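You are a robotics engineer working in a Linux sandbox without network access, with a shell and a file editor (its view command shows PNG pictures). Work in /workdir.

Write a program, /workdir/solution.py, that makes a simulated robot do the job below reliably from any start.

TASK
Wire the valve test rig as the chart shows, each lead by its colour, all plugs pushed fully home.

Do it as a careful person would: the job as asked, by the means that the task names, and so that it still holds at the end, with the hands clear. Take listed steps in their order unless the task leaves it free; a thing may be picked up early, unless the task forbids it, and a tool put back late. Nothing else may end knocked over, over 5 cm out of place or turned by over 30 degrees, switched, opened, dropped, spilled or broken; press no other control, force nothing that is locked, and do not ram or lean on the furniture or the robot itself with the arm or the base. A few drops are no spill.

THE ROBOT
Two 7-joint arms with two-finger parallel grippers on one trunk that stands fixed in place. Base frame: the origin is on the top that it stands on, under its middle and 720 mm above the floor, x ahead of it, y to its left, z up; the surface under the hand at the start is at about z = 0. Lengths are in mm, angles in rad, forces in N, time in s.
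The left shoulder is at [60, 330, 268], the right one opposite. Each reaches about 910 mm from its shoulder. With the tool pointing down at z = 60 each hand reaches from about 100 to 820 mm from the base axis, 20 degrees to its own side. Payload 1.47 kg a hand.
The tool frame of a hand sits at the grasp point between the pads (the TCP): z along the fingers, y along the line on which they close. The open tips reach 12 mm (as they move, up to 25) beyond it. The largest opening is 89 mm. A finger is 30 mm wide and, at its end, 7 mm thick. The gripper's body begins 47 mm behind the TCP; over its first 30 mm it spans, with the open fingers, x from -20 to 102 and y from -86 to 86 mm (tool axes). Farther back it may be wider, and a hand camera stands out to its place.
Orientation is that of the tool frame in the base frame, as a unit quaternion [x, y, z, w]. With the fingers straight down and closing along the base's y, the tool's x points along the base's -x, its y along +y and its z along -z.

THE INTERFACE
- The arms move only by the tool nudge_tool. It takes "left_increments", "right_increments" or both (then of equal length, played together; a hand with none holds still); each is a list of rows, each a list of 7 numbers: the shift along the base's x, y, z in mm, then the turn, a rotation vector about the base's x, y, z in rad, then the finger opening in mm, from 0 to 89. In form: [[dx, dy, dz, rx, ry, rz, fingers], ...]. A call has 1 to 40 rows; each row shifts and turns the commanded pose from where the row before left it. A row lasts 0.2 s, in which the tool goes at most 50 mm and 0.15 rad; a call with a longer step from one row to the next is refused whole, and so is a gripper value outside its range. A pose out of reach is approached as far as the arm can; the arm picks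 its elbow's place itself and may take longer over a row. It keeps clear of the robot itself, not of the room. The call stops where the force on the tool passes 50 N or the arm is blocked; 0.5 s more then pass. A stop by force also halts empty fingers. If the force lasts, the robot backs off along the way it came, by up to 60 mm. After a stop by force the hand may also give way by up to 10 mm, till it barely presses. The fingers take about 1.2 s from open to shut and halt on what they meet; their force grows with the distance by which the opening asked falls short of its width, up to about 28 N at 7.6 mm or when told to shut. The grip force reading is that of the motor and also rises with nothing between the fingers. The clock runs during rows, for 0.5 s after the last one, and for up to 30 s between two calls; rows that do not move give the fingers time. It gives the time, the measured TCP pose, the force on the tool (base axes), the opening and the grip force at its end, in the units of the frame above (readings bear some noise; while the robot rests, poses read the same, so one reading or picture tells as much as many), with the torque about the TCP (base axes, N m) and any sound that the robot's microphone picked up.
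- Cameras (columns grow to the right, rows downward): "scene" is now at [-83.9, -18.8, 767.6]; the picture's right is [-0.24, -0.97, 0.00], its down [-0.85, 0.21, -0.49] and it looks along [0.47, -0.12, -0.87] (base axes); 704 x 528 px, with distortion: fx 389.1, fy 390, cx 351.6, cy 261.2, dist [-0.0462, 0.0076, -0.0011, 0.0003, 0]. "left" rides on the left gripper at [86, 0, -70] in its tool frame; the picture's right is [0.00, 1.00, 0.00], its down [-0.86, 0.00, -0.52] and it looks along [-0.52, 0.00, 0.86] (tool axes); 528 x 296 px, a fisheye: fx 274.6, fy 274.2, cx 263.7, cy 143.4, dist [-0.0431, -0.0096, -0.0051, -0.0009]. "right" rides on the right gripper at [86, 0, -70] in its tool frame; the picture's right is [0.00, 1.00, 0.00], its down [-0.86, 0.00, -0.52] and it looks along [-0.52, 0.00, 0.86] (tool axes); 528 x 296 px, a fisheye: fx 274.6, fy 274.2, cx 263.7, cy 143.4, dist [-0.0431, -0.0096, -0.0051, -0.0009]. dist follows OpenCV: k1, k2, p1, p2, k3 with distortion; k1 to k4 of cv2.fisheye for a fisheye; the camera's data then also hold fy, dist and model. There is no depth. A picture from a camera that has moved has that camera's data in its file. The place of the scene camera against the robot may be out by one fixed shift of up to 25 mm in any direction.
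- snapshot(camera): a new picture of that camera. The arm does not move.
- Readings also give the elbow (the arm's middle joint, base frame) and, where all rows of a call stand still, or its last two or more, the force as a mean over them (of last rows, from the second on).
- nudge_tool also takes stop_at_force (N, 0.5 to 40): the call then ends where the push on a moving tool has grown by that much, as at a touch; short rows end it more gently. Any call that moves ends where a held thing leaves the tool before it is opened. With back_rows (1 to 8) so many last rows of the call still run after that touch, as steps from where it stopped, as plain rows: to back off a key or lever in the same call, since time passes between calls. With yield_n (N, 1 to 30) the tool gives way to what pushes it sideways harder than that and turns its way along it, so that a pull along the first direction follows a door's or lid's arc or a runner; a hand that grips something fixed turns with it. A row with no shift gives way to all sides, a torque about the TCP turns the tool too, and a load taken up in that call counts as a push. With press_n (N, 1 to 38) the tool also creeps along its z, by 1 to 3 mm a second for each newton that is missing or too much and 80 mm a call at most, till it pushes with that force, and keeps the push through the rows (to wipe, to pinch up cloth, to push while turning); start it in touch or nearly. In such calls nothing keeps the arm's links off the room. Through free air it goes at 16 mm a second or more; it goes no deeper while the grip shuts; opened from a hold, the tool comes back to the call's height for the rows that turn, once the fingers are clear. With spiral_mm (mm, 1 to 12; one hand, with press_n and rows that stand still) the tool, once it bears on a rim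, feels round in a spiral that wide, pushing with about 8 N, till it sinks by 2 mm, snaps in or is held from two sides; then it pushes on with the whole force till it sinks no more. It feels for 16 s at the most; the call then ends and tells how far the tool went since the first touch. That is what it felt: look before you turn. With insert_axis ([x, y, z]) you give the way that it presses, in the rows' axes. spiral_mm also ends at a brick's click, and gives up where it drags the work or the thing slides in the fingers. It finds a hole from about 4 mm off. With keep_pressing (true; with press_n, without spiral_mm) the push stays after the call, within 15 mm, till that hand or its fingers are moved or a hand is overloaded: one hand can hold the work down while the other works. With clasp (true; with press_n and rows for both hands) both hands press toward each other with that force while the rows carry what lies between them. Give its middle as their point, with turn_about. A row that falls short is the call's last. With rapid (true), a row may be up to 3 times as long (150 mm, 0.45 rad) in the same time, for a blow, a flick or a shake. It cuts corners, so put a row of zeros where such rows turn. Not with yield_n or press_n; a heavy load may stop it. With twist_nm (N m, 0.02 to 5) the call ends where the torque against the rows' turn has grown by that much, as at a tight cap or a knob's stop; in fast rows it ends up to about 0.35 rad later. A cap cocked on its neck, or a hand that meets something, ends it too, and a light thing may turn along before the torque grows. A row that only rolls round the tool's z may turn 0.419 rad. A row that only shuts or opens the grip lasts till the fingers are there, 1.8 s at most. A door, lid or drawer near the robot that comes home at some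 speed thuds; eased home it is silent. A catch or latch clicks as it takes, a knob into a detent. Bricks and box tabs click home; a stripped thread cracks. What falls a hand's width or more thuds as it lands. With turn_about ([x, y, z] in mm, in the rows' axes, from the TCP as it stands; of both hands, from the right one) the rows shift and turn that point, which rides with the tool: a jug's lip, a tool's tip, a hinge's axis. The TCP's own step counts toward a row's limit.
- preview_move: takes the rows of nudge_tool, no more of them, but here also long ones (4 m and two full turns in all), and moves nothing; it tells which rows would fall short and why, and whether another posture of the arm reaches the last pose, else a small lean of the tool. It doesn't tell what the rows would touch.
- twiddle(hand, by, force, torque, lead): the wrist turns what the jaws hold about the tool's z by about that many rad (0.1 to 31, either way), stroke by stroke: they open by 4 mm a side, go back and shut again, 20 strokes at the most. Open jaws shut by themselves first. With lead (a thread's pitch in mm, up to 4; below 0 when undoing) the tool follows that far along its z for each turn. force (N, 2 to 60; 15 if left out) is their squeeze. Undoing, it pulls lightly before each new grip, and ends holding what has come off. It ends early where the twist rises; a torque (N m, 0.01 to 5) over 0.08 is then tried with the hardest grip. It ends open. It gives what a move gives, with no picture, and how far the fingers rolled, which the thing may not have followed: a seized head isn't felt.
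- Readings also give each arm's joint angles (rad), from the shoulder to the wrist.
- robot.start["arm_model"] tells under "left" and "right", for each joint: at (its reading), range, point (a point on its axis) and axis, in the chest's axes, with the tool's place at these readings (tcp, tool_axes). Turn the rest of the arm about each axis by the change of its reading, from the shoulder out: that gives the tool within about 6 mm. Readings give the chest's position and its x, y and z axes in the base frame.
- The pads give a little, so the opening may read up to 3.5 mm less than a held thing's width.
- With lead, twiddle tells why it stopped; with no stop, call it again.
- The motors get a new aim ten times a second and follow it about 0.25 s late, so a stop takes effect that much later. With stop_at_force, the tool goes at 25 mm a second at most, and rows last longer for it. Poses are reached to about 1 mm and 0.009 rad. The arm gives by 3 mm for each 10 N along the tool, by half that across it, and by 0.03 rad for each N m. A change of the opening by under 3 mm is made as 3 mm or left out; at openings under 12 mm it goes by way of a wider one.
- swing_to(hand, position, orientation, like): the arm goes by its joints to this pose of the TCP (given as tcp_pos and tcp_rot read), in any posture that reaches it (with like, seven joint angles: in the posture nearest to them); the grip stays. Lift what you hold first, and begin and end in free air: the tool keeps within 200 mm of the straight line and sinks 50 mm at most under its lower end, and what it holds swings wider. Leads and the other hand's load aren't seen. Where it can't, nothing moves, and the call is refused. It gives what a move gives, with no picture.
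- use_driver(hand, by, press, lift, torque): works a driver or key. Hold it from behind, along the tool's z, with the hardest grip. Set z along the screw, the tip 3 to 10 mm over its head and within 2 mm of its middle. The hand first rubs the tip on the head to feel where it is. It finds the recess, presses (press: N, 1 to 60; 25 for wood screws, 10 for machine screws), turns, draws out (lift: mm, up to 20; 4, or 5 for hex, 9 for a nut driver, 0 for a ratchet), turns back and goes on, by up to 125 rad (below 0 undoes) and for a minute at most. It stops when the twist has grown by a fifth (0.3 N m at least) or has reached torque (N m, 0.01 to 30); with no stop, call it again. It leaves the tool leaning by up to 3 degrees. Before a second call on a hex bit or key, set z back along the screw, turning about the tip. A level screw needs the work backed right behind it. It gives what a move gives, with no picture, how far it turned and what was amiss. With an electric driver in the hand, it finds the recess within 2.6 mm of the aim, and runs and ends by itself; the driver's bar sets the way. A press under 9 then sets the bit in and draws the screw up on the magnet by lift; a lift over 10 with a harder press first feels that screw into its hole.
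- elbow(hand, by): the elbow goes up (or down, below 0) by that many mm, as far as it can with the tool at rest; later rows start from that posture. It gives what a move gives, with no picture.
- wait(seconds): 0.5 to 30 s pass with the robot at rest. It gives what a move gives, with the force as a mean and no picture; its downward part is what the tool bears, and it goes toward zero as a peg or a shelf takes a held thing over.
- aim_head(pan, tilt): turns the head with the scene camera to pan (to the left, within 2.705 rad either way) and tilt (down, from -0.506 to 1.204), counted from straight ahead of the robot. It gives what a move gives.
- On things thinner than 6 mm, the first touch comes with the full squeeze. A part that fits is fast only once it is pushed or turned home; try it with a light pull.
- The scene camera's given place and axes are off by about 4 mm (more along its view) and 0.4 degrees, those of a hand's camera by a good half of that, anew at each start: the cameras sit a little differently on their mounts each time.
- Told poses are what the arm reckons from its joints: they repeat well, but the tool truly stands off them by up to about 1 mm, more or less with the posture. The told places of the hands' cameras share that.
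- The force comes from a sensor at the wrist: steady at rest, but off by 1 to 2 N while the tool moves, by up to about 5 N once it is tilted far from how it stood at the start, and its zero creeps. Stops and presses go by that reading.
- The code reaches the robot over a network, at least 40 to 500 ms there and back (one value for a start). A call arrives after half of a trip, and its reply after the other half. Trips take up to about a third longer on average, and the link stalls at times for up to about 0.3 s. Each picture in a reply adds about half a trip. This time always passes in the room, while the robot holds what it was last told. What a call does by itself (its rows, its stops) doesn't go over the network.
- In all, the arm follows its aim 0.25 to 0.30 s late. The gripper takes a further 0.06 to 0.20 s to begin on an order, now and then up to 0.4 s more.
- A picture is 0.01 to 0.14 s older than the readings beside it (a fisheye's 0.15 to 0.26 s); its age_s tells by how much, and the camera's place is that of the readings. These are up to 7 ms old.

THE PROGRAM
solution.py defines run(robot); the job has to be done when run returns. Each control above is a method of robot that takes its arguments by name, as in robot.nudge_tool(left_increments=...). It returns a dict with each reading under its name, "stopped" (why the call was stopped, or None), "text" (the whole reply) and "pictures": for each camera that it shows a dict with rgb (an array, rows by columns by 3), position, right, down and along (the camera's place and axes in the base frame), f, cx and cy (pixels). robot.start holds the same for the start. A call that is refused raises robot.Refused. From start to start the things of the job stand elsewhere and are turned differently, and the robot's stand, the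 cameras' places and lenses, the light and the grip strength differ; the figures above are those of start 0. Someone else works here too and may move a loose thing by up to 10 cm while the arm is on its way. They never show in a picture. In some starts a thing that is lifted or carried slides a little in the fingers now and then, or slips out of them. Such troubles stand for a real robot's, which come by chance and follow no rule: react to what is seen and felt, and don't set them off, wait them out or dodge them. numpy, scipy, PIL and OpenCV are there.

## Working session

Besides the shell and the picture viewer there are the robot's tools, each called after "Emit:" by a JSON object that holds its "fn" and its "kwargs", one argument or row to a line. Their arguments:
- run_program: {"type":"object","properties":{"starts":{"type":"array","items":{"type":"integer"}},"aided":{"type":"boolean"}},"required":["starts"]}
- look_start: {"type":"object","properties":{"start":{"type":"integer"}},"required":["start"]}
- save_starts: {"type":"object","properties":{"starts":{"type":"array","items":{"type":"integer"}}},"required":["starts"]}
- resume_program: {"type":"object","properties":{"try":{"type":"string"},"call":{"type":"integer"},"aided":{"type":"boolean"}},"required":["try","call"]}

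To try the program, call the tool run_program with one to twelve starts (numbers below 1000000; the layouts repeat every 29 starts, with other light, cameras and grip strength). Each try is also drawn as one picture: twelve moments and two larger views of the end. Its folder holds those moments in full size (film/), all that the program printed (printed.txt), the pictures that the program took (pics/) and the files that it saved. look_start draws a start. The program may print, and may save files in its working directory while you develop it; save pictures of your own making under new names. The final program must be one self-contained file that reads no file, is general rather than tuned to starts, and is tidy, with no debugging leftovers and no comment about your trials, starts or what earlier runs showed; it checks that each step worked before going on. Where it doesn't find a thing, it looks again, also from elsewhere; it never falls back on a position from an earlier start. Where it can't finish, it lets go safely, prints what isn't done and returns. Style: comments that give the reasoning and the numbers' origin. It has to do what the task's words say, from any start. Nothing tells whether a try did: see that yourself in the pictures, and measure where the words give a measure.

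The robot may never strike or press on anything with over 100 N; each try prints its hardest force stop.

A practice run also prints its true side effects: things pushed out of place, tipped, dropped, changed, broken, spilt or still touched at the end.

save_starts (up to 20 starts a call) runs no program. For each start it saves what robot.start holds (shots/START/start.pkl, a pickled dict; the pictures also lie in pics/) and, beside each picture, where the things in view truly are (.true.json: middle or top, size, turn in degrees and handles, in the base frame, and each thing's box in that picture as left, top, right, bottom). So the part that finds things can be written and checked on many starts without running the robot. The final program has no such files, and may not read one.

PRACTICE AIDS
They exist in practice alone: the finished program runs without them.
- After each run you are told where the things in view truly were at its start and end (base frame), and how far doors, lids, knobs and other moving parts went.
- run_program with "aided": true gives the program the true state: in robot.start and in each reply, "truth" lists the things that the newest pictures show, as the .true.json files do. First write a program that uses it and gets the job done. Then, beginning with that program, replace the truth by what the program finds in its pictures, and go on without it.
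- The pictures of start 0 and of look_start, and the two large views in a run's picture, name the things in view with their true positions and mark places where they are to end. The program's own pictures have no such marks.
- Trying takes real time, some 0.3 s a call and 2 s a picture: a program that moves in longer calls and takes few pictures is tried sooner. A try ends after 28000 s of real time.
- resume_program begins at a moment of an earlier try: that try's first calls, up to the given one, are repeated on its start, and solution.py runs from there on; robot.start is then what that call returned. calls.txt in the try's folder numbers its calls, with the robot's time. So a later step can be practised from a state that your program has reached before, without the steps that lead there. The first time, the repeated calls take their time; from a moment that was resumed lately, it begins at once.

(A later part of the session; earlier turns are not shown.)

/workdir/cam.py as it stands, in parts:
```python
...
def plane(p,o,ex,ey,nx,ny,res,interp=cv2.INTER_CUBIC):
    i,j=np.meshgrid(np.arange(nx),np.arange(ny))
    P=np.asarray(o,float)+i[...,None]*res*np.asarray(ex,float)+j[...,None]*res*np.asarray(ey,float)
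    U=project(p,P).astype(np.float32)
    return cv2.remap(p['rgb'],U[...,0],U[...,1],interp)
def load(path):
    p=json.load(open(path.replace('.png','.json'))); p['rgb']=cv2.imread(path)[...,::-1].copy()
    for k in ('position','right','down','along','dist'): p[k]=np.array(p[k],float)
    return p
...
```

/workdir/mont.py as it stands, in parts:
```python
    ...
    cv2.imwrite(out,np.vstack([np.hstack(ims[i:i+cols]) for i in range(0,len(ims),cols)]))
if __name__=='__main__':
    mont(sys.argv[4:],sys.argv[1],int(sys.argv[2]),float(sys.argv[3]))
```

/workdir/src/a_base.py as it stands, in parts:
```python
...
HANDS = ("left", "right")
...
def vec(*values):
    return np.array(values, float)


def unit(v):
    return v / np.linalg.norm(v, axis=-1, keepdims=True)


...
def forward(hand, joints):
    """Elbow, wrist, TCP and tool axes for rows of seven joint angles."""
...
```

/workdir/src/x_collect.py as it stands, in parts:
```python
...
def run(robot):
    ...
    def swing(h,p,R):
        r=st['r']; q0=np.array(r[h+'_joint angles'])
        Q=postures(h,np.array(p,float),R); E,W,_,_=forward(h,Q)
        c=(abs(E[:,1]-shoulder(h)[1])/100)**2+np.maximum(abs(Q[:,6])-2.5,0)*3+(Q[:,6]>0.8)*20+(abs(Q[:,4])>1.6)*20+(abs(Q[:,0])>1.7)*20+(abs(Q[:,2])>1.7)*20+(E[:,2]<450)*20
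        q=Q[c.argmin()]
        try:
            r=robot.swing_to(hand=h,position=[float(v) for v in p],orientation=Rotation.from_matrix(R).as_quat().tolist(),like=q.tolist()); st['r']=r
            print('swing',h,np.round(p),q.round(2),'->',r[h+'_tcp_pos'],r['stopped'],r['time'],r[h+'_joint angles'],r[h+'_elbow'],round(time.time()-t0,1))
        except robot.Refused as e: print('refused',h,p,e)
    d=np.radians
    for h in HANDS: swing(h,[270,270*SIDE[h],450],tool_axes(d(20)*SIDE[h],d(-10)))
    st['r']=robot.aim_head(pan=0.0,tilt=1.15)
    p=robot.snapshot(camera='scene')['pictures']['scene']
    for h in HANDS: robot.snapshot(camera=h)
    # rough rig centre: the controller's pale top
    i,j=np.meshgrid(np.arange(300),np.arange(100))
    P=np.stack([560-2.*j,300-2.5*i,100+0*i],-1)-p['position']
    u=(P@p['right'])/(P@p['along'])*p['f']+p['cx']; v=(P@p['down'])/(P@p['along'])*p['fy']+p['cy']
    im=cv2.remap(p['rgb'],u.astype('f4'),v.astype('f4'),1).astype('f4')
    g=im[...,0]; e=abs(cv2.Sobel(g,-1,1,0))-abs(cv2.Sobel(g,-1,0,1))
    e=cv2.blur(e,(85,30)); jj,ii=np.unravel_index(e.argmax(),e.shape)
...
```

Emit:
{"fn": "run_program", "kwargs": {
  "starts": [0,2]
}}

```text
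start 0: the program ran to its end; ended at 44 s after 36 calls; force stops 0; side effects: none; picture: runs/006_start0/film.png
truly, at the start (base frame, mm): black lead middle [288.0, -375.0, 3.0]; black plug middle [298.0, -186.0, 8.0], turned 7.0 degrees; black plug middle [277.0, -563.0, 8.0], turned 39.0 degrees; black lead middle [202.0, 99.0, 3.0]; black plug middle [197.0, -89.0, 8.0], turned 163.0 degrees; black plug middle [203.0, 288.0, 8.0], turned 171.0 degrees; red lead middle [375.0, 128.0, 3.0]; red plug middle [364.0, -50.0, 7.0], turned 171.0 degrees; red plug middle [384.0, 306.0, 7.0], turned 162.0 degrees; red lead middle [164.0, -257.0, 3.0]; red plug middle [160.0, -78.0, 7.0], turned 56.0 degrees; red plug middle [166.0, -435.0, 7.0], turned 41.0 degrees; teal lead middle [291.0, 119.0, 3.0]; teal plug middle [268.0, -60.0, 7.0], turned 11.0 degrees; teal plug middle [313.0, 298.0, 7.0], turned 167.0 degrees; yellow lead middle [363.0, -415.0, 3.0]
truly, at the end (base frame, mm): black lead middle [288.0, -375.0, 3.0]; black plug middle [298.0, -186.0, 8.0], turned 7.0 degrees; black plug middle [277.0, -563.0, 8.0], turned 39.0 degrees; black lead middle [202.0, 99.0, 3.0]; black plug middle [197.0, -89.0, 8.0], turned 163.0 degrees; black plug middle [203.0, 288.0, 8.0], turned 171.0 degrees; red lead middle [375.0, 128.0, 3.0]; red plug middle [364.0, -50.0, 7.0], turned 171.0 degrees; red plug middle [384.0, 306.0, 7.0], turned 162.0 degrees; red lead middle [164.0, -257.0, 3.0]; red plug middle [160.0, -78.0, 7.0], turned 56.0 degrees; red plug middle [166.0, -435.0, 7.0], turned 41.0 degrees; teal lead middle [291.0, 119.0, 3.0]; teal plug middle [268.0, -60.0, 7.0], turned 11.0 degrees; teal plug middle [313.0, 298.0, 7.0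], turned 167.0 degrees; yellow lead middle [363.0, -415.0, 3.0]
1.787] [205.9, 333.0, 527.0] 10.1
swing left [ 333. -120.   75.] [ 0.01  0.84  1.27  2.03 -1.25  1.12 -1.25] -> [332.9, -120.1, 75.1] None 14.6 [0.024, 0.805, 1.236, 2.035, -1.218, 1.082, -1.26] [282.0, 274.9, 458.9] 12.1
swing left [333. -10.  75.] [-0.39  0.43  1.35  2.42 -1.04  0.74 -1.4 ] -> [333.2, -9.9, 75.4] None 16.1 [-0.386, 0.414, 1.339, 2.419, -1.023, 0.726, -1.412] [197.8, 330.9, 531.9] 13.5
swing left [333. 105.  75.] [ 0.78 -0.17 -0.08  2.8  -0.53  0.36 -1.95] -> [333.0, 105.0, 75.1] None 18.7 [0.77, -0.171, -0.063, 2.796, -0.534, 0.361, -1.95] [62.9, 330.9, 566.1] 15.8
swing left [298.  30. 130.] [ 0.68 -0.23  0.3   2.64 -0.26  0.6  -1.95] -> [298.1, 30.2, 130.7] None 20.3 [0.686, -0.236, 0.297, 2.637, -0.267, 0.599, -1.948] [35.0, 330.0, 565.0] 17.4
swing left [270. 270. 450.] [ 0.35 -0.63 -0.1   1.92  0.05  1.99 -2.5 ] -> [269.6, 269.9, 449.9] None 22.9 [0.349, -0.635, -0.101, 1.925, 0.051, 1.988, -2.503] [-62.1, 379.9, 534.9] 19.4
swing right [ 283. -450.  230.] [ 0.74 -0.82 -0.87  2.41 -0.54  1.71 -2.95] -> [283.0, -450.5, 229.3] None 24.7 [0.731, -0.805, -0.871, 2.412, -0.534, 1.705, -2.964] [-53.0, -485.2, 496.1] 20.4
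swing right [ 283. -230.  230.] [ 0.45 -0.5  -0.11  2.47  0.07  1.49 -2.8 ] -> [282.7, -229.7, 229.8] None 26.6 [0.463, -0.504, -0.124, 2.477, 0.059, 1.492, -2.791] [-23.2, -379.0, 550.0] 22.3
swing right [ 218. -180.  150.] [ 0.43 -0.65  0.17  2.8   0.26  1.21 -2.7 ] -> [218.2, -180.4, 150.3] None 28.0 [0.469, -0.644, 0.138, 2.805, 0.239, 1.21, -2.681] [-63.1, -384.0, 533.0] 23.6
swing right [ 333. -120.   75.] [ 0.58 -0.21  0.1   2.84 -0.45  0.34 -2.05] -> [332.9, -120.1, 74.7] None 30.1 [0.578, -0.206, 0.106, 2.836, -0.449, 0.339, -2.046] [50.1, -330.2, 566.1] 25.4
swing right [ 333. -230.   75.] [ 0.35 -0.45 -0.    3.06 -0.32  0.29 -2.5 ] -> [332.2, -230.5, 74.5] None 31.8 [0.367, -0.445, -0.028, 3.061, -0.351, 0.295, -2.477] [-13.0, -359.9, 555.0] 27.1
swing right [ 333. -345.   75.] [ 0.33 -0.61 -0.67  3.09 -0.82  0.4  -2.7 ] -> [332.8, -344.6, 75.2] None 33.5 [0.328, -0.611, -0.681, 3.098, -0.819, 0.394, -2.71] [-57.0, -404.9, 530.9] 28.8
swing right [ 298. -270.  130.] [ 0.35 -0.33  0.03  2.65  2.99 -0.58  0.5 ] -> [298.4, -269.8, 130.1] None 39.0 [0.384, -0.333, 0.01, 2.653, 2.964, -0.586, 0.534] [17.0, -346.9, 562.0] 32.9
swing right [ 270. -270.  450.] [ 0.35 -0.63 -0.1   1.92  0.05  1.99 -2.5 ] -> [270.1, -270.1, 449.7] None 44.2 [0.346, -0.634, -0.096, 1.923, 0.049, 1.988, -2.503] [-62.0, -379.0, 535.0] 36.7

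start 2: the program ran to its end; ended at 52 s after 36 calls; force stops 0; side effects: none; picture: runs/006_start2/film.png
truly, at the start (base frame, mm): black lead middle [302.0, -408.0, 3.0]; black plug middle [300.0, -219.0, 8.0], turned 11.0 degrees; black plug middle [303.0, -596.0, 8.0], turned 43.0 degrees; black lead middle [165.0, -3.0, 3.0]; black plug middle [114.0, -185.0, 8.0], turned 149.0 degrees; black plug middle [213.0, 179.0, 8.0], turned 156.0 degrees; red lead middle [371.0, 82.0, 3.0]; red plug middle [359.0, -96.0, 7.0], turned 171.0 degrees; red plug middle [380.0, 260.0, 7.0], turned 161.0 degrees; red lead middle [224.0, -388.0, 3.0]; red plug middle [199.0, -211.0, 7.0], turned 63.0 degrees; red plug middle [248.0, -564.0, 7.0], turned 49.0 degrees; teal lead middle [277.0, 83.0, 3.0]; teal plug middle [289.0, -97.0, 7.0], turned 22.0 degrees; teal plug middle [264.0, 263.0, 7.0], turned 179.0 degrees; yellow lead middle [404.0, -437.0, 3.0]
truly, at the end (base frame, mm): black lead middle [302.0, -408.0, 3.0]; black plug middle [300.0, -219.0, 8.0], turned 11.0 degrees; black plug middle [303.0, -596.0, 8.0], turned 43.0 degrees; black lead middle [165.0, -3.0, 3.0]; black plug middle [114.0, -185.0, 8.0], turned 149.0 degrees; black plug middle [213.0, 179.0, 8.0], turned 156.0 degrees; red lead middle [371.0, 82.0, 3.0]; red plug middle [359.0, -96.0, 7.0], turned 171.0 degrees; red plug middle [380.0, 260.0, 7.0], turned 161.0 degrees; red lead middle [224.0, -388.0, 3.0]; red plug middle [199.0, -211.0, 7.0], turned 63.0 degrees; red plug middle [248.0, -564.0, 7.0], turned 49.0 degrees; teal lead middle [269.0, 112.0, 3.0]; teal plug middle [328.0, -55.0, 7.0], turned 168.0 degrees; teal plug middle [264.0, 280.0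, 7.0], turned -8.0 degrees; yellow lead middle [404.0, -437.0, 3.0]
 -1.702] [243.1, 329.1, 502.9] 14.4
swing left [ 351. -135.   75.] [ 0.16  0.71  1.06  1.96 -1.09  0.98 -1.35] -> [351.5, -135.6, 75.1] None 21.5 [0.178, 0.695, 1.03, 1.957, -1.066, 0.965, -1.368] [257.1, 248.9, 476.0] 16.6
swing left [351. -25.  75.] [-0.3   0.51  1.28  2.33 -1.08  0.8  -1.4 ] -> [351.2, -24.4, 74.7] None 23.7 [-0.293, 0.483, 1.257, 2.339, -1.068, 0.771, -1.41] [218.1, 325.8, 520.1] 18.4
swing left [351.  90.  75.] [ 1.44 -0.12 -0.75  2.7  -0.68  0.4  -1.85] -> [351.0, 90.3, 75.0] None 27.6 [1.356, -0.117, -0.667, 2.705, -0.646, 0.396, -1.878] [92.9, 330.0, 563.9] 22.4
swing left [316.  15. 130.] [ 1.16 -0.15 -0.2   2.55 -0.42  0.62 -1.85] -> [315.5, 14.6, 130.6] None 29.8 [1.119, -0.147, -0.157, 2.552, -0.414, 0.623, -1.857] [71.1, 325.9, 565.0] 24.3
swing left [270. 270. 450.] [ 0.35 -0.63 -0.1   1.92  0.05  1.99 -2.5 ] -> [269.5, 270.4, 450.6] None 33.0 [0.347, -0.634, -0.098, 1.922, 0.047, 1.991, -2.503] [-62.1, 379.1, 534.9] 27.1
swing right [ 301. -465.  230.] [ 0.84 -0.8  -0.97  2.34 -0.58  1.72 -2.95] -> [301.3, -465.2, 230.0] None 35.0 [0.93, -0.897, -1.007, 2.328, -0.634, 1.785, -2.873] [-31.2, -526.0, 473.0] 28.6
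swing right [ 301. -245.  230.] [ 0.42 -0.45 -0.14  2.44  0.04  1.49 -2.85] -> [300.6, -244.6, 229.1] None 37.6 [0.428, -0.454, -0.147, 2.438, 0.037, 1.489, -2.843] [-11.0, -370.9, 554.1] 31.0
swing right [ 236. -195.  150.] [ 0.39 -0.61  0.13  2.78  0.21  1.21 -2.75] -> [235.7, -195.0, 150.2] None 39.7 [0.417, -0.614, 0.108, 2.787, 0.201, 1.201, -2.74] [-57.9, -375.9, 538.1] 32.8
swing right [ 351. -135.   75.] [ 0.6  -0.19 -0.    2.83 -0.48  0.32 -2.1 ] -> [350.9, -135.6, 75.2] None 42.3 [0.599, -0.19, 0.0, 2.826, -0.483, 0.325, -2.1] [57.0, -332.0, 566.0] 35.4
swing right [ 351. -245.   75.] [ 0.38 -0.39 -0.15  3.02 -0.44  0.28 -2.5 ] -> [350.4, -245.6, 74.7] None 44.4 [0.389, -0.391, -0.169, 3.021, -0.459, 0.274, -2.492] [3.9, -362.0, 558.8] 37.3
swing right [ 351. -360.   75.] [ 0.37 -0.51 -0.73  3.03 -0.8   0.35 -2.75] -> [350.9, -359.7, 75.1] None 46.5 [0.37, -0.513, -0.742, 3.032, -0.805, 0.347, -2.747] [-30.0, -402.9, 542.0] 39.2
swing right [ 316. -285.  130.] [ 0.27 -0.91 -0.1   3.11 -0.2   0.69 -2.8 ] -> [315.7, -285.2, 129.4] None 48.8 [0.286, -0.908, -0.124, 3.108, -0.234, 0.691, -2.78] [-128.9, -392.0, 490.1] 41.5
swing right [ 270. -270.  450.] [ 0.35 -0.63 -0.1   1.92  0.05  1.99 -2.5 ] -> [269.8, -269.5, 449.8] None 52.0 [0.344, -0.637, -0.093, 1.927, 0.049, 1.984, -2.501] [-62.8, -379.0, 534.9] 44.1
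```

```bash
cd /workdir; ls runs; cat runs/006_start0/printed.txt runs/*start2/printed.txt | cut -c1-220
```

```text
002_start1
004_start0
005_start0
006_start0
006_start2
swing left [270. 270. 450.] [ 0.35 -0.63 -0.1   1.92  0.05  1.99 -2.5 ] -> [270.8, 269.4, 450.0] None 2.3 [0.347, -0.63, -0.096, 1.92, 0.049, 1.99, -2.506] [-61.2, 378.9, 536.0] 1.4
swing right [ 270. -270.  450.] [ 0.35 -0.63 -0.1   1.92  0.05  1.99 -2.5 ] -> [269.8, -270.0, 450.4] None 4.2 [0.344, -0.63, -0.096, 1.92, 0.051, 1.993, -2.503] [-61.0, -379.0, 535.9] 2.6
rig 408 -120.0
swing left [283. 210. 230.] [ 0.51 -0.48 -0.11  2.46  0.09  1.48 -2.75] -> [282.6, 209.8, 229.8] None 8.4 [0.492, -0.475, -0.103, 2.457, 0.093, 1.48, -2.754] [-14.8, 375.9, 551.9] 6.7
swing left [283. -10. 230.] [ 0.28 -0.04  0.56  2.06  0.28  1.36 -2.4 ] -> [283.0, -10.5, 230.0] None 10.2 [0.298, -0.03, 0.543, 2.053, 0.276, 1.368, -2.396] [87.0, 293.0, 562.1] 8.3
swing left [218. -60. 150.] [-0.39  0.47  1.55  2.23 -0.27  1.02 -1.8 ] -> [218.0, -60.0, 150.4] None 12.4 [-0.391, 0.482, 1.559, 2.234, -0.279, 1.023, -1.787] [205.9, 333.0, 527.0] 10.1
swing left [ 333. -120.   75.] [ 0.01  0.84  1.27  2.03 -1.25  1.12 -1.25] -> [332.9, -120.1, 75.1] None 14.6 [0.024, 0.805, 1.236, 2.035, -1.218, 1.082, -1.26] [282.0, 274.9, 458.9] 12.1
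swing left [333. -10.  75.] [-0.39  0.43  1.35  2.42 -1.04  0.74 -1.4 ] -> [333.2, -9.9, 75.4] None 16.1 [-0.386, 0.414, 1.339, 2.419, -1.023, 0.726, -1.412] [197.8, 330.9, 531.9] 13.5
swing left [333. 105.  75.] [ 0.78 -0.17 -0.08  2.8  -0.53  0.36 -1.95] -> [333.0, 105.0, 75.1] None 18.7 [0.77, -0.171, -0.063, 2.796, -0.534, 0.361, -1.95] [62.9, 330.9, 566.1] 15.8
swing left [298.  30. 130.] [ 0.68 -0.23  0.3   2.64 -0.26  0.6  -1.95] -> [298.1, 30.2, 130.7] None 20.3 [0.686, -0.236, 0.297, 2.637, -0.267, 0.599, -1.948] [35.0, 330.0, 565.0] 17.4
swing left [270. 270. 450.] [ 0.35 -0.63 -0.1   1.92  0.05  1.99 -2.5 ] -> [269.6, 269.9, 449.9] None 22.9 [0.349, -0.635, -0.101, 1.925, 0.051, 1.988, -2.503] [-62.1, 379.9, 534.9] 19.4
swing right [ 283. -450.  230.] [ 0.74 -0.82 -0.87  2.41 -0.54  1.71 -2.95] -> [283.0, -450.5, 229.3] None 24.7 [0.731, -0.805, -0.871, 2.412, -0.534, 1.705, -2.964] [-53.0, -485.2, 496.1] 20.4
swing right [ 283. -230.  230.] [ 0.45 -0.5  -0.11  2.47  0.07  1.49 -2.8 ] -> [282.7, -229.7, 229.8] None 26.6 [0.463, -0.504, -0.124, 2.477, 0.059, 1.492, -2.791] [-23.2, -379.0, 550.0] 22.3
swing right [ 218. -180.  150.] [ 0.43 -0.65  0.17  2.8   0.26  1.21 -2.7 ] -> [218.2, -180.4, 150.3] None 28.0 [0.469, -0.644, 0.138, 2.805, 0.239, 1.21, -2.681] [-63.1, -384.0, 533.0] 23.6
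swing right [ 333. -120.   75.] [ 0.58 -0.21  0.1   2.84 -0.45  0.34 -2.05] -> [332.9, -120.1, 74.7] None 30.1 [0.578, -0.206, 0.106, 2.836, -0.449, 0.339, -2.046] [50.1, -330.2, 566.1] 25.4
swing right [ 333. -230.   75.] [ 0.35 -0.45 -0.    3.06 -0.32  0.29 -2.5 ] -> [332.2, -230.5, 74.5] None 31.8 [0.367, -0.445, -0.028, 3.061, -0.351, 0.295, -2.477] [-13.0, -359.9, 555.0] 27.1
swing right [ 333. -345.   75.] [ 0.33 -0.61 -0.67  3.09 -0.82  0.4  -2.7 ] -> [332.8, -344.6, 75.2] None 33.5 [0.328, -0.611, -0.681, 3.098, -0.819, 0.394, -2.71] [-57.0, -404.9, 530.9] 28.8
swing right [ 298. -270.  130.] [ 0.35 -0.33  0.03  2.65  2.99 -0.58  0.5 ] -> [298.4, -269.8, 130.1] None 39.0 [0.384, -0.333, 0.01, 2.653, 2.964, -0.586, 0.534] [17.0, -346.9, 562.0] 32.9
swing right [ 270. -270.  450.] [ 0.35 -0.63 -0.1   1.92  0.05  1.99 -2.5 ] -> [270.1, -270.1, 449.7] None 44.2 [0.346, -0.634, -0.096, 1.923, 0.049, 1.988, -2.503] [-62.0, -379.0, 535.0] 36.7
swing left [270. 270. 450.] [ 0.35 -0.63 -0.1   1.92  0.05  1.99 -2.5 ] -> [269.0, 270.8, 450.4] None 1.8 [0.342, -0.641, -0.094, 1.927, 0.049, 1.986, -2.506] [-63.7, 378.9, 534.0] 1.1
swing right [ 270. -270.  450.] [ 0.35 -0.63 -0.1   1.92  0.05  1.99 -2.5 ] -> [270.0, -269.6, 450.3] None 8.6 [0.356, -0.632, -0.099, 1.922, 0.045, 1.99, -2.498] [-61.1, -380.9, 535.0] 5.2
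rig 426 -135.0
swing left [301. 195. 230.] [ 0.66 -0.4  -0.23  2.39  0.06  1.46 -2.7 ] -> [301.3, 194.7, 229.6] None 13.3 [0.649, -0.403, -0.223, 2.396, 0.065, 1.454, -2.702] [13.1, 379.9, 558.0] 9.6
swing left [301. -25. 230.] [-0.53  0.31  1.49  1.98 -0.02  1.34 -2.15] -> [301.1, -24.8, 230.0] None 16.9 [-0.532, 0.319, 1.497, 1.977, -0.03, 1.339, -2.136] [169.1, 333.0, 545.0] 12.2
swing left [236. -75. 150.] [-0.29  0.63  1.49  2.14 -0.43  1.09 -1.7 ] -> [236.2, -74.9, 150.2] None 18.9 [-0.284, 0.625, 1.485, 2.135, -0.426, 1.094, -1.702] [243.1, 329.1, 502.9] 14.4
swing left [ 351. -135.   75.] [ 0.16  0.71  1.06  1.96 -1.09  0.98 -1.35] -> [351.5, -135.6, 75.1] None 21.5 [0.178, 0.695, 1.03, 1.957, -1.066, 0.965, -1.368] [257.1, 248.9, 476.0] 16.6
swing left [351. -25.  75.] [-0.3   0.51  1.28  2.33 -1.08  0.8  -1.4 ] -> [351.2, -24.4, 74.7] None 23.7 [-0.293, 0.483, 1.257, 2.339, -1.068, 0.771, -1.41] [218.1, 325.8, 520.1] 18.4
swing left [351.  90.  75.] [ 1.44 -0.12 -0.75  2.7  -0.68  0.4  -1.85] -> [351.0, 90.3, 75.0] None 27.6 [1.356, -0.117, -0.667, 2.705, -0.646, 0.396, -1.878] [92.9, 330.0, 563.9] 22.4
swing left [316.  15. 130.] [ 1.16 -0.15 -0.2   2.55 -0.42  0.62 -1.85] -> [315.5, 14.6, 130.6] None 29.8 [1.119, -0.147, -0.157, 2.552, -0.414, 0.623, -1.857] [71.1, 325.9, 565.0] 24.3
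swing left [270. 270. 450.] [ 0.35 -0.63 -0.1   1.92  0.05  1.99 -2.5 ] -> [269.5, 270.4, 450.6] None 33.0 [0.347, -0.634, -0.098, 1.922, 0.047, 1.991, -2.503] [-62.1, 379.1, 534.9] 27.1
swing right [ 301. -465.  230.] [ 0.84 -0.8  -0.97  2.34 -0.58  1.72 -2.95] -> [301.3, -465.2, 230.0] None 35.0 [0.93, -0.897, -1.007, 2.328, -0.634, 1.785, -2.873] [-31.2, -526.0, 473.0] 28.6
swing right [ 301. -245.  230.] [ 0.42 -0.45 -0.14  2.44  0.04  1.49 -2.85] -> [300.6, -244.6, 229.1] None 37.6 [0.428, -0.454, -0.147, 2.438, 0.037, 1.489, -2.843] [-11.0, -370.9, 554.1] 31.0
swing right [ 236. -195.  150.] [ 0.39 -0.61  0.13  2.78  0.21  1.21 -2.75] -> [235.7, -195.0, 150.2] None 39.7 [0.417, -0.614, 0.108, 2.787, 0.201, 1.201, -2.74] [-57.9, -375.9, 538.1] 32.8
swing right [ 351. -135.   75.] [ 0.6  -0.19 -0.    2.83 -0.48  0.32 -2.1 ] -> [350.9, -135.6, 75.2] None 42.3 [0.599, -0.19, 0.0, 2.826, -0.483, 0.325, -2.1] [57.0, -332.0, 566.0] 35.4
swing right [ 351. -245.   75.] [ 0.38 -0.39 -0.15  3.02 -0.44  0.28 -2.5 ] -> [350.4, -245.6, 74.7] None 44.4 [0.389, -0.391, -0.169, 3.021, -0.459, 0.274, -2.492] [3.9, -362.0, 558.8] 37.3
swing right [ 351. -360.   75.] [ 0.37 -0.51 -0.73  3.03 -0.8   0.35 -2.75] -> [350.9, -359.7, 75.1] None 46.5 [0.37, -0.513, -0.742, 3.032, -0.805, 0.347, -2.747] [-30.0, -402.9, 542.0] 39.2
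swing right [ 316. -285.  130.] [ 0.27 -0.91 -0.1   3.11 -0.2   0.69 -2.8 ] -> [315.7, -285.2, 129.4] None 48.8 [0.286, -0.908, -0.124, 3.108, -0.234, 0.691, -2.78] [-128.9, -392.0, 490.1] 41.5
swing right [ 270. -270.  450.] [ 0.35 -0.63 -0.1   1.92  0.05  1.99 -2.5 ] -> [269.8, -269.5, 449.8] None 52.0 [0.344, -0.637, -0.093, 1.927, 0.049, 1.984, -2.501] [-62.8, -379.0, 534.9] 44.1
```

```bash
cd /workdir; cat > src/b_cam.py <<'EOF'


# ------------------------------------------------------------------------------- pictures

class View:
    """A picture with its camera: projects points into it and samples it there."""

    def __init__(self, picture, mount=None, tool=None):
        self.rgb = np.asarray(picture["rgb"], np.float32)
        self.lens = {key: picture[key] for key in ("f", "fy", "cx", "cy", "dist", "model")}
        self.position = np.array(picture["position"], float)
        self.axes = np.array([picture["right"], picture["down"], picture["along"]], float).T
        self.tool = tool
        if mount is not None:
            self.position = self.position + self.axes @ mount[:3]
            self.axes = self.axes @ Rotation.from_rotvec(mount[3:]).as_matrix()

    def project(self, points):
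        x, y, z = np.moveaxis((points - self.position) @ self.axes, -1, 0)
        k = self.lens["dist"]
        r = np.maximum(np.hypot(x, y), 1e-9)
        angle = np.arctan2(r, z)
        if self.lens["model"] == "fisheye":
            t = angle * angle
            scale = angle * (1 + t * (k[0] + t * (k[1] + t * (k[2] + t * k[3])))) / r
        else:
            t = np.tan(np.minimum(angle, 1.0)) ** 2
            scale = (1 + t * (k[0] + t * k[1])) / np.maximum(z, 1e-9)
        pixels = np.stack([self.lens["cx"] + self.lens["f"] * x * scale,
                           self.lens["cy"] + self.lens["fy"] * y * scale], -1)
        # The fisheye's image circle ends at about 1 rad.
        return np.where((angle < 0.97)[..., None], pixels, -100.0)

    def shows(self, pixels):
        rows, columns = self.rgb.shape[:2]
        return ((pixels >= 0) & (pixels <= (columns - 1, rows - 1))).all(-1)


def sample(image, pixels):
    """Bilinear values of an image at an array of (column, row) pairs."""
    grid = pixels.reshape(-1, pixels.shape[-2], 2).astype(np.float32)
    values = cv2.remap(image, grid, None, cv2.INTER_LINEAR, borderMode=cv2.BORDER_REPLICATE)
    return values.reshape(pixels.shape[:-1] + image.shape[2:])
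EOF
cat > t_cal.py <<'EOF'
exec(open('src/a_base.py').read()); exec(open('src/b_cam.py').read())
import pickle,glob,json
np.set_printoptions(precision=2,suppress=True,linewidth=170)
def edges(G,half):
    z1,y2,y3,z3,x4=G
    E=[((15,half+2,z1),(15,half+5.5,z1),(0,0,1),6),((15,half+y2,10),(15,half+y2,-1),(0,1,0),10),((15,half+y3,-8),(15,half+y3,-21),(0,1,0),10),
       ((11,half,z3),(-11,half,z3),(0,0,1),14),((x4,half,6),(x4,half,-15),(-1,0,0),14)]
    P=[];N=[];T=[];I=[]
    for s in (1,-1):
        m=vec(1,s,1)
        for i,(a,b,n,k) in enumerate(E):
            P.append(np.linspace(a,b,k)*m);N+= [np.array(n)*m]*k; T+=[unit(np.subtract(b,a)*m)]*k; I+=[i]*k
    return np.concatenate(P),np.array(N),np.array(T),np.array(I)
def toolpic(p,tcp,R):
    q=dict(p); q['position']=R.T@(np.array(p['position'])-tcp)
    for k in ('right','down','along'): q[k]=R.T@np.array(p[k])
    return q
def calib(p,gray,half,G):
    P,N,T,I=edges(G,half)
    v=View(p); u=v.project(P); t=unit(v.project(P+T*.1)-u); n=np.c_[t[:,1],-t[:,0]]
    n*=np.sign((n*(v.project(P+N*.1)-u)).sum(1))[:,None]
    L=np.log(gray+15)
    g=np.arange(-9,9.1,.75); best=[]
    for dz in np.arange(-9,9.1,1.5):
        u=View(p,vec(0,0,dz,0,0,0)).project(P)
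        sh=np.stack(np.meshgrid(np.arange(-20,21.),np.arange(-20,21.)),-1).reshape(-1,1,2)
        s=np.minimum(sample(L,u+sh+2*n)-sample(L,u+sh-2*n),.7).mean(1)-sample(L,u+sh-2*n).mean(1)
        best.append((s.max(),dz,sh[s.argmax(),0]))
    _,dz,sh=max(best,key=lambda b:b[0])
    m=vec(-sh[0]*.4,-sh[1]*.4,dz,0,0,0); u=View(p,vec(0,0,dz,0,0,0)).project(P)+sh
    for it in range(3):
        o=np.arange(-4,4.01,.25); prof=sample(gray,u[:,None]+o[:,None]*n[:,None])
        lo=prof[:,:5].mean(1);hi=prof[:,-5:].mean(1)
        fr=np.clip((prof-lo[:,None])/np.maximum(hi-lo,1)[:,None],-.1,1.1)
        off=4.125-fr.sum(1)*.25; w=(hi-lo>25)*1.
        tgt=u+off[:,None]*n
        f=lambda m:np.r_[w*((View(p,m).project(P)-tgt)*n).sum(1)/.5,m[:3]/3,m[3:]/.004]
        m=optimize.least_squares(f,m,loss='soft_l1',x_scale=[1,1,1,.01,.01,.01]).x
        u=View(p,m).project(P)
    r=f(m)[:-6]*.5
    return m,np.array([np.median(r[(I==i)&(w>0)]) if ((I==i)&(w>0)).any() else np.nan for i in range(5)]),np.median(abs(r[w>0])),w.mean()
if __name__=='__main__':
    D=[]
    for s in range(40):
        d=pickle.load(open(f'shots/{s}/start.pkl','rb'))
        for h in HANDS:
            p=toolpic(d['pictures'][h],np.array(d[h+'_tcp_pos']),Rotation.from_quat(d[h+'_tcp_rot']).as_matrix())
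            D.append((p,p['rgb'][...,1].astype('f4'),d[h+'_opening']/2))
    print('told',np.mean([p['position'] for p,_,_ in D],0),np.std([p['position'] for p,_,_ in D],0),np.mean([p['position'] for p,_,_ in D[::2]],0))
    G=vec(12,7,8,11,-15)
    for it in range(4):
        R=[calib(*d,G) for d in D]
        M=np.array([r[0] for r in R]); res=np.nanmedian([r[1] for r in R],0)
        print(G,'mean',M.mean(0)*[1,1,1,1e3,1e3,1e3],'sd',M.std(0)*[1,1,1,1e3,1e3,1e3],'res',res,np.median([r[2] for r in R]),np.max([r[2] for r in R]),np.min([r[3] for r in R]))
        G=G-res*vec(.55,.4,.4,.8,-.9)
    print(M[:6]*[1,1,1,1e3,1e3,1e3])
EOF
python3 t_cal.py
```

```text
told [ 85.71   0.02 -71.25] [0.44 0.42 0.57] [ 85.7   -0.05 -70.73]
[ 12.   7.   8.  11. -15.] mean [-0.06  0.22  1.54  2.57  2.69 -1.03] sd [1.01 1.33 3.12 5.18 8.42 4.07] res [ 1.91 -0.27 -0.15 -0.43  0.03] 0.31805950588264953 0.4620897140278931 0.8148148148148148
[ 10.95   7.11   8.06  11.34 -14.97] mean [ 0.    0.06  1.64  1.53  2.35 -0.59] sd [1.03 1.33 3.13 5.26 7.26 2.95] res [ 0.24 -0.09 -0.07 -0.14  0.03] 0.17342169858964174 0.2602632809457111 0.8055555555555556
[ 10.82   7.14   8.09  11.45 -14.95] mean [ 0.03 -0.    1.66  0.96  2.17 -0.39] sd [1.05 1.32 3.13 5.3  6.85 2.71] res [ 0.04 -0.02 -0.04 -0.03  0.  ] 0.13102767031901397 0.26442546688661533 0.8055555555555556
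[ 10.8    7.15   8.1   11.47 -14.95] mean [ 0.04 -0.04  1.67  0.59  2.12 -0.35] sd [1.05 1.32 3.13 5.26 6.76 2.67] res [ 0.01 -0.   -0.02 -0.    0.  ] 0.1308230915049837 0.26631311177389233 0.8055555555555556
[[ 1.93 -0.31 -3.06  6.15 20.   -2.23]
 [-0.91  1.02  0.18 -0.   -1.72  7.25]
 [ 0.67  0.3  -4.62 13.49  5.18 -5.5 ]
 [-0.34 -0.81  0.5   4.7  -3.18 -3.9 ]
 [ 0.04 -2.12  5.58  1.58 10.02 -0.83]
 [-0.43  2.91  1.35 -3.24  0.44  0.28]]
```

```bash
cd /workdir; cat > t2.py <<'EOF'
exec(open('src/a_base.py').read())
import re,glob,json
np.set_printoptions(precision=2,suppress=True,linewidth=170)
for run in ('006_start0','006_start2'):
  L=[l for l in open(f'runs/{run}/printed.txt') if l.startswith('swing')]
  for h in HANDS:
    T=[(eval(re.search(r'-> (\[.*?\])',l).group(1)),eval(re.findall(r'(\[[^\]]*\])',l)[3])) for l in L if l.split()[1]==h]
    fs=sorted(glob.glob(f'runs/{run}/pics/*{h}.json'))[1:]
    for (t,q),f in zip(T,fs):
        p=json.load(open(f)); a=np.array(p['along']);d=np.array(p['down']);r=np.array(p['right'])
        s,c=.5168,.8561
        R=np.c_[-s*a-c*d,r,c*a-s*d]
        print(run,h,R.T@(np.array(p['position'])-t),forward(h,q)[2][0]-t,p['age_s'])
EOF
python3 t2.py | awk 'NR<=24'
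```

```text
006_start0 left [ 85.99  -0.51 -70.69] [-0.36  0.15  0.27] 0.181
006_start0 left [ 85.48  -0.71 -70.62] [ 0.41 -0.25  0.13] 0.181
006_start0 left [ 85.62  -0.33 -70.93] [-0.54  0.22 -0.5 ] 0.186
006_start0 left [ 85.63  -0.62 -70.71] [-0.24  0.03 -0.11] 0.177
006_start0 left [ 85.15  -0.62 -70.74] [-0.22  0.09  0.15] 0.204
006_start0 left [ 85.37  -0.79 -70.75] [ 0.45  0.2  -0.09] 0.197
006_start0 left [ 85.73  -0.78 -71.37] [-0.33 -0.31 -0.19] 0.186
006_start0 left [ 85.8   -0.84 -70.63] [ 0.47  0.57 -0.03] 0.179
006_start0 right [ 85.88  -0.27 -71.61] [-0.06  0.11 -0.2 ] 0.239
006_start0 right [ 86.66  -0.21 -71.94] [ 0.34 -0.25  0.25] 0.242
006_start0 right [ 86.46  -0.2  -71.92] [ 0.06 -0.32 -0.38] 0.223
006_start0 right [ 86.77   0.04 -71.14] [-0.09  0.19 -0.17] 0.239
006_start0 right [ 85.32  -0.09 -71.7 ] [0.21 0.54 0.22] 0.231
006_start0 right [ 85.05   0.24 -71.93] [0.6  0.34 0.13] 0.236
006_start0 right [ 85.48  -0.21 -72.01] [-0.12  0.02 -0.16] 0.231
006_start0 right [ 85.73   0.02 -72.24] [0.   0.04 0.05] 0.223
006_start2 left [ 84.79  -0.17 -70.38] [ 0.05 -0.31  0.01] 0.198
006_start2 left [ 86.23   0.59 -70.3 ] [-0.33  0.11  0.  ] 0.171
006_start2 left [ 85.78   0.53 -70.63] [ 0.06 -0.05 -0.03] 0.171
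006_start2 left [ 85.73   0.46 -70.42] [-0.09 -0.14 -0.37] 0.166
006_start2 left [ 86.12   0.83 -70.65] [-0.43  0.31 -0.4 ] 0.172
006_start2 left [ 85.66   0.09 -70.44] [-0.45 -0.31 -0.38] 0.187
006_start2 left [ 85.55   0.45 -70.62] [ 0.25 -0.26  0.22] 0.175
006_start2 left [ 85.09   0.6  -70.26] [ 0.13 -0.05 -0.19] 0.178
```

```bash
cd /workdir; cat > t_ba.py <<'EOF'
from t_cal import *
from cam import load,rays
import sys
G=vec(10.8,7.15,8.1,11.47,-14.95)
SY=vec(313,225,180,112.5,67.5,22.5,-22.5,-67.5,-112.5,-180,-225,-313)
def disc(v,c,span=8):
    res=.25; g=np.arange(-span-14,span+14+.01,res)
    P=c+g[None,:,None]*Y+g[:,None,None]*Z
    U=v.project(P)
    if not v.shows(U[56:-56,56:-56]).all(): return None
    w=sample(v.rgb.min(2),U)
    k=np.arange(-13.5,13.51,res); r=np.hypot(k[None],k[:,None])
    t=(r-11)*np.exp(-(r-11)**2/(2*.7**2)); t-=t.mean()*0
    t[t>0]/=t[t>0].sum(); t[t<0]/=-t[t<0].sum()
    s=cv2.matchTemplate(np.log(w+20).astype('f4'),t.astype('f4'),cv2.TM_CCORR)
    s=cv2.resize(s,None,fx=5,fy=5,interpolation=cv2.INTER_CUBIC)
    j,i=np.unravel_index(s.argmax(),s.shape)
    cc=c+((i-2)/5*res-span-.5)*Y+((j-2)/5*res-span-.5)*Z
    a=np.linspace(0,2*np.pi,24,endpoint=False); d=np.cos(a)[:,None]*Y+np.sin(a)[:,None]*Z
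    L=np.log(v.rgb.min(2)+20); e=sample(L,v.project(cc+11.7*d))-sample(L,v.project(cc+9.5*d))
    return cc,np.percentile(e,10)
for run,xp,yc in (('006_start0',425.5,-139),('006_start2',444,-155)):
    obs=[];M={};
    for h in HANDS:
        fs=sorted(glob.glob(f'runs/{run}/pics/*{h}.png'))[1:]
        ps=[load(f) for f in fs]
        gray=np.max([cv2.GaussianBlur(p['rgb'][...,1].astype('f4'),(0,0),.6) for p in ps[:4]],0)
        p=dict(ps[0]); p.update(position=vec(85.7,0,-71.25),right=Y,down=vec(-.8561,0,-.5168),along=vec(-.5168,0,.8561))
        M[h],*r=calib(p,gray,44.4,G); print(h,M[h]*[1,1,1,1e3,1e3,1e3],r)
        for k,p in enumerate(ps):
            if k<3: continue
            v=View(p,M[h])
            for i,y in enumerate(SY):
                c=vec(xp,yc+y,37)
                if abs(c[1]-v.position[1])>(c[0]-v.position[0])*.8: continue
                d=disc(v,c)
                if d and d[1]>.12: obs.append((h,k,p,i,v.project(d[0])))
    def f(x,mode,full=False):
        r=[]
        for h,k,p,i,u in obs:
            j=HANDS.index(h); m=M[h]+ (x[18+6*j:24+6*j] if mode else 0)
            q=dict(p); 
            if mode==2: q['f']=p['f']*(1+x[16+j]); q['fy']=p['fy']*(1+x[16+j])
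            y=yc+SY[i]+x[4+i]
            r.append(View(q,m).project(vec(x[0]+x[1]*SY[i],y,x[2]+x[3]*SY[i]))-u)
        if full: return np.array(r)
        return np.r_[np.ravel(r),x[16:]*np.r_[10,10,np.tile([.1,.1,.05,20,20,20],2)],x[4:16]*.01]
    for mode in (0,1,2):
        x=optimize.least_squares(f,np.r_[xp,0,37,0,np.zeros(26)],args=(mode,),loss='soft_l1',x_scale='jac').x
        r=f(x,mode,True)
        print(mode,'x,yaw,z,slope',x[:4]*[1,1e3,1,1e3],'y',SY+x[4:16]-x[7:13].mean(),yc+x[7:13].mean(),'rms',np.sqrt((r**2).mean()).round(2),len(obs))
        if mode: print('   f%',x[16:18]*100,x[18:]*np.tile([1,1,1,1e3,1e3,1e3],2))
        if mode==0:
            for h in HANDS:
                print('   ',h,[ (k,r[[n for n,o in enumerate(obs) if o[:2]==(h,k)]].mean(0).round(1).tolist()) for k in range(3,8) if any(o[:2]==(h,k) for o in obs)])
EOF
python3 t_ba.py
```

```text
left [ 1.25 -0.03 -2.52  6.83 19.36 -2.92] [array([ 0.07,  0.08, -0.01, -0.05,  0.04]), np.float64(0.1069700373099903), np.float64(1.0)]
right [-0.6   1.3  -0.38 -1.07 -4.56  7.8 ] [array([-0.04,  0.03, -0.04, -0.01,  0.07]), np.float64(0.14168755647441672), np.float64(1.0)]
0 x,yaw,z,slope [423.71   2.94  38.9   -6.96] y [ 318.68  228.81  183.72  113.63   68.07   22.11  -21.98  -68.41 -113.43 -183.26 -227.94 -316.65] -138.54013882328553 rms 0.77 28
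    left [(4, [-0.8, 0.2]), (5, [-0.7, 0.6]), (6, [0.4, -1.1]), (7, [-0.3, 0.9])]
    right [(4, [1.4, -0.4]), (5, [-0.4, -0.3]), (6, [0.1, -0.3]), (7, [0.2, 0.1])]
1 x,yaw,z,slope [424.18  -6.41  41.88   0.33] y [ 314.98  227.58  182.56  112.52   67.37   22.37  -22.57  -67.38 -112.31 -182.23 -227.13 -314.73] -138.0757821200948 rms 0.33 28
   f% [-0. -0.] [  1.16  -1.47  -1.7  -18.88  -8.61  -1.31  -1.77   1.37   0.41  -5.66  12.87  -5.3 ]
2 x,yaw,z,slope [422.13  -4.79  43.01  -0.3 ] y [ 316.6   227.76  182.64  112.56   67.4    22.37  -22.58  -67.4  -112.35 -182.27 -227.12 -314.62] -137.8969614043154 rms 0.31 28
   f% [-2.2   0.02] [  0.79  -0.83   1.25 -13.81  -5.62  -1.55  -1.45   0.72  -2.1   -5.56  12.2   -4.92]
left [ 0.63 -2.25  6.05  2.93  8.03 -1.55] [array([ 0.02, -0.04, -0.04, -0.  , -0.11]), np.float64(0.12366590801356697), np.float64(1.0)]
right [-0.24  2.54  1.31 -5.53 -2.56  3.73] [array([ 0.05, -0.11,  0.1 , -0.04,  0.03]), np.float64(0.12309399788958222), np.float64(1.0)]
0 x,yaw,z,slope [445.02  -9.11  32.57  39.34] y [ 313.   225.   180.   112.5   67.5   22.5  -22.5  -67.5 -112.5 -180.  -225.  -313. ] -154.99999991504023 rms 0.0 1
    left []
    right [(4, [-0.0, 0.0])]
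1 x,yaw,z,slope [445.02  -9.11  32.57  39.34] y [ 313.   225.   180.   112.5   67.5   22.5  -22.5  -67.5 -112.5 -180.  -225.  -313. ] -155.00000034213295 rms 0.0 1
   f% [ 0. -0.] [ 0.  0. -0. -0.  0.  0.  0.  0.  0.  0.  0. -0.]
2 x,yaw,z,slope [445.02  -9.11  32.57  39.34] y [ 313.   225.   180.   112.5   67.5   22.5  -22.5  -67.5 -112.5 -180.  -225.  -313. ] -155.00000022980956 rms 0.0 1
   f% [0. 0.] [-0.  0.  0.  0. -0. -0.  0.  0.  0.  0.  0. -0.]
```

```bash
cd /workdir; python3 -c "
from cam import *
import glob
fs=[sorted(glob.glob(f'runs/006_start2/pics/*{h}.png')) for h in ('left','right','scene')]
L=[fs[0][1],fs[1][1],fs[0][2],fs[1][2],fs[0][3],fs[1][3],fs[0][4],fs[2][1]]
ims=[plane(load(f),[500,400,5],[0,-1,0],[-1,0,0],770,300,1.5)[...,::-1] for f in L]
cv2.imwrite('v/a.png',np.vstack([np.hstack(ims[i:i+2]) for i in range(0,8,2)]))
"
```

```text
(no output)
```

View /workdir/v/a.png

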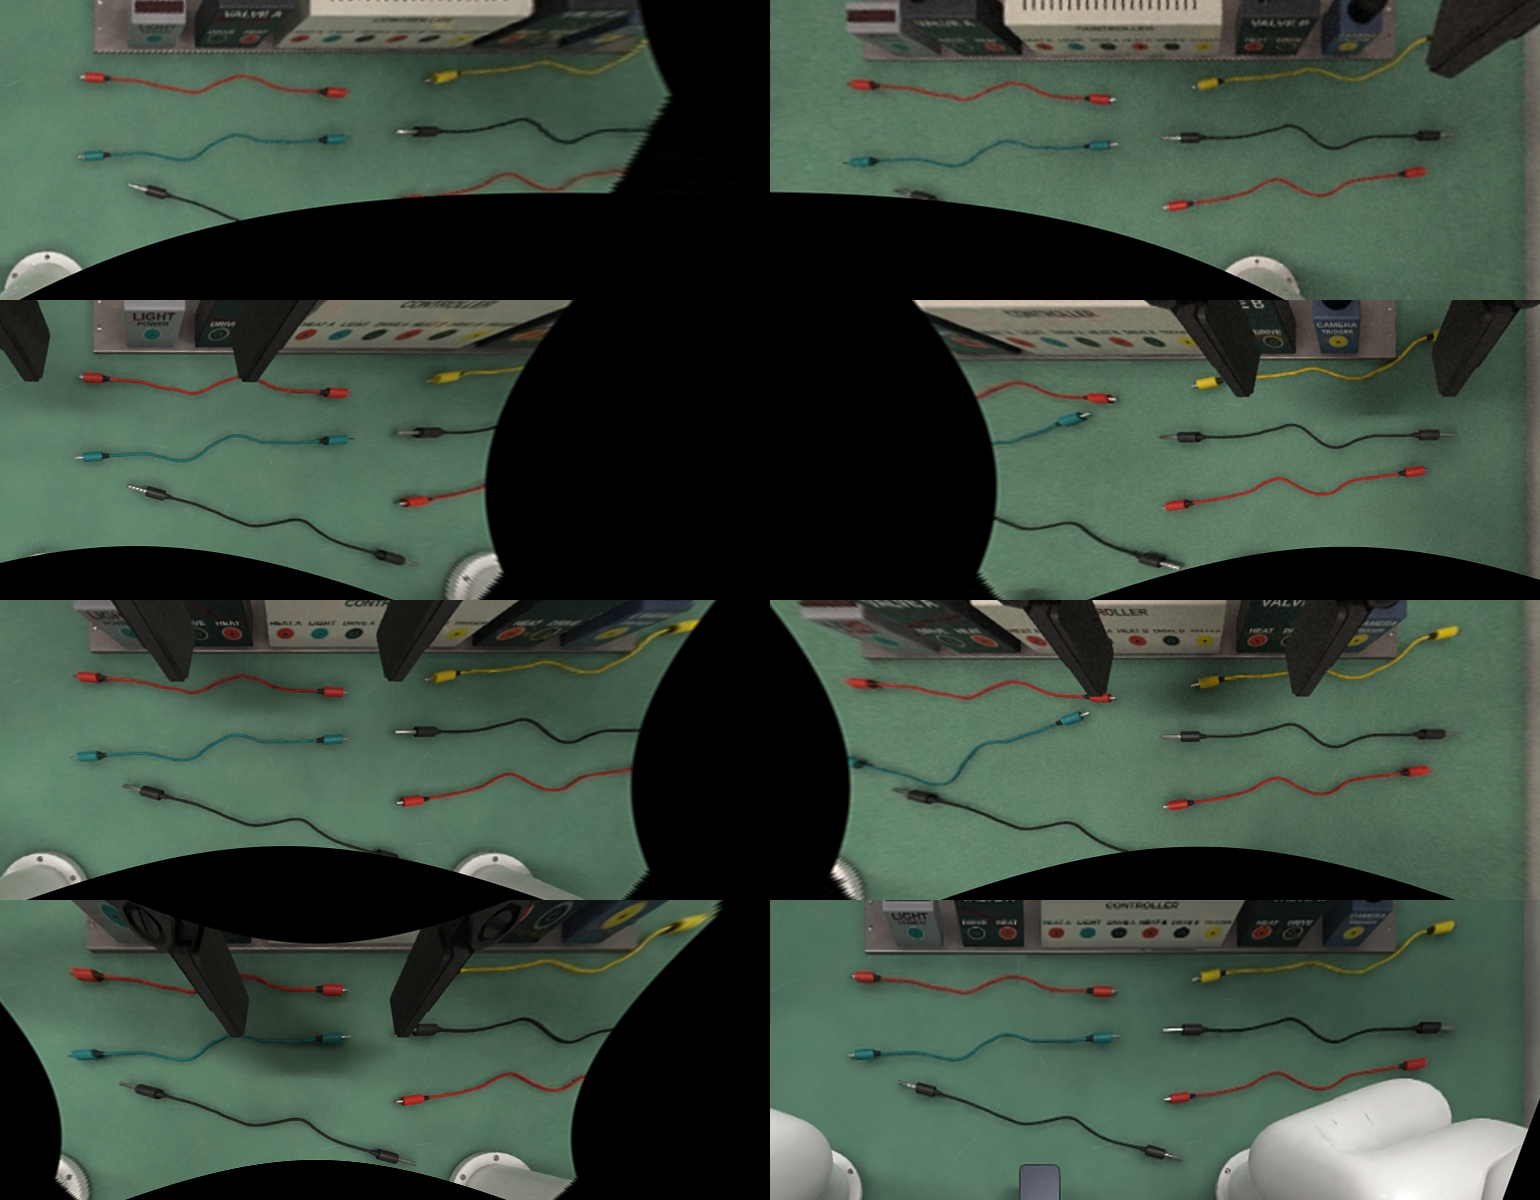

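```bash
cd /workdir; cat > t3.py <<'EOF'
exec(open('src/a_base.py').read()); exec(open('src/b_cam.py').read())
from cam import load
M={'left':vec(1.25,-.03,-2.52,.0068,.0194,-.003),'right':vec(-.6,1.3,-.38,-.001,-.0046,.0078)}
ims=[]
for f,c,t in (('037_right',(364,-50,7),(365,-28)),('040_right',(268,-60,7),(271,-36)),('040_right',(197,-89,8),(198,-57)),('025_right',(343,-235,7),(346,-259))):
    v=View(load(f'runs/004_start0/pics/{f}.png'),M['right']); c=vec(*c); a=unit(c-vec(*t,c[2])); n=np.cross(Z,a)
    i,j=np.meshgrid(np.arange(-40,40,.1),np.arange(-13,13,.1))
    im=np.clip(sample(v.rgb,v.project(c+i[...,None]*a+j[...,None]*n))*1.3,0,255).astype('u1')[...,::-1].copy()
    for k in range(-40,40,2): cv2.line(im,((k+40)*10,0),((k+40)*10,22 if k%10==0 else 10),(255,255,255))
    for k in range(-12,13,2): cv2.line(im,(0,(k+13)*10),(12,(k+13)*10),(255,255,255))
    ims.append(im); print(v.position-c)
cv2.imwrite('v/a.png',np.vstack([np.hstack(ims[:2]),np.hstack(ims[2:])]))
EOF
python3 t3.py; grep -h -o '"name": "yellow plug"[^}]*' shots/*/pics/*.true.json | head -2
```

```text
[-86.88879   -1.093048 115.506118]
[-84.884756   0.497922 115.797032]
[-13.884756  29.497922 114.797032]
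[-62.385746  14.194648 101.450294]
```

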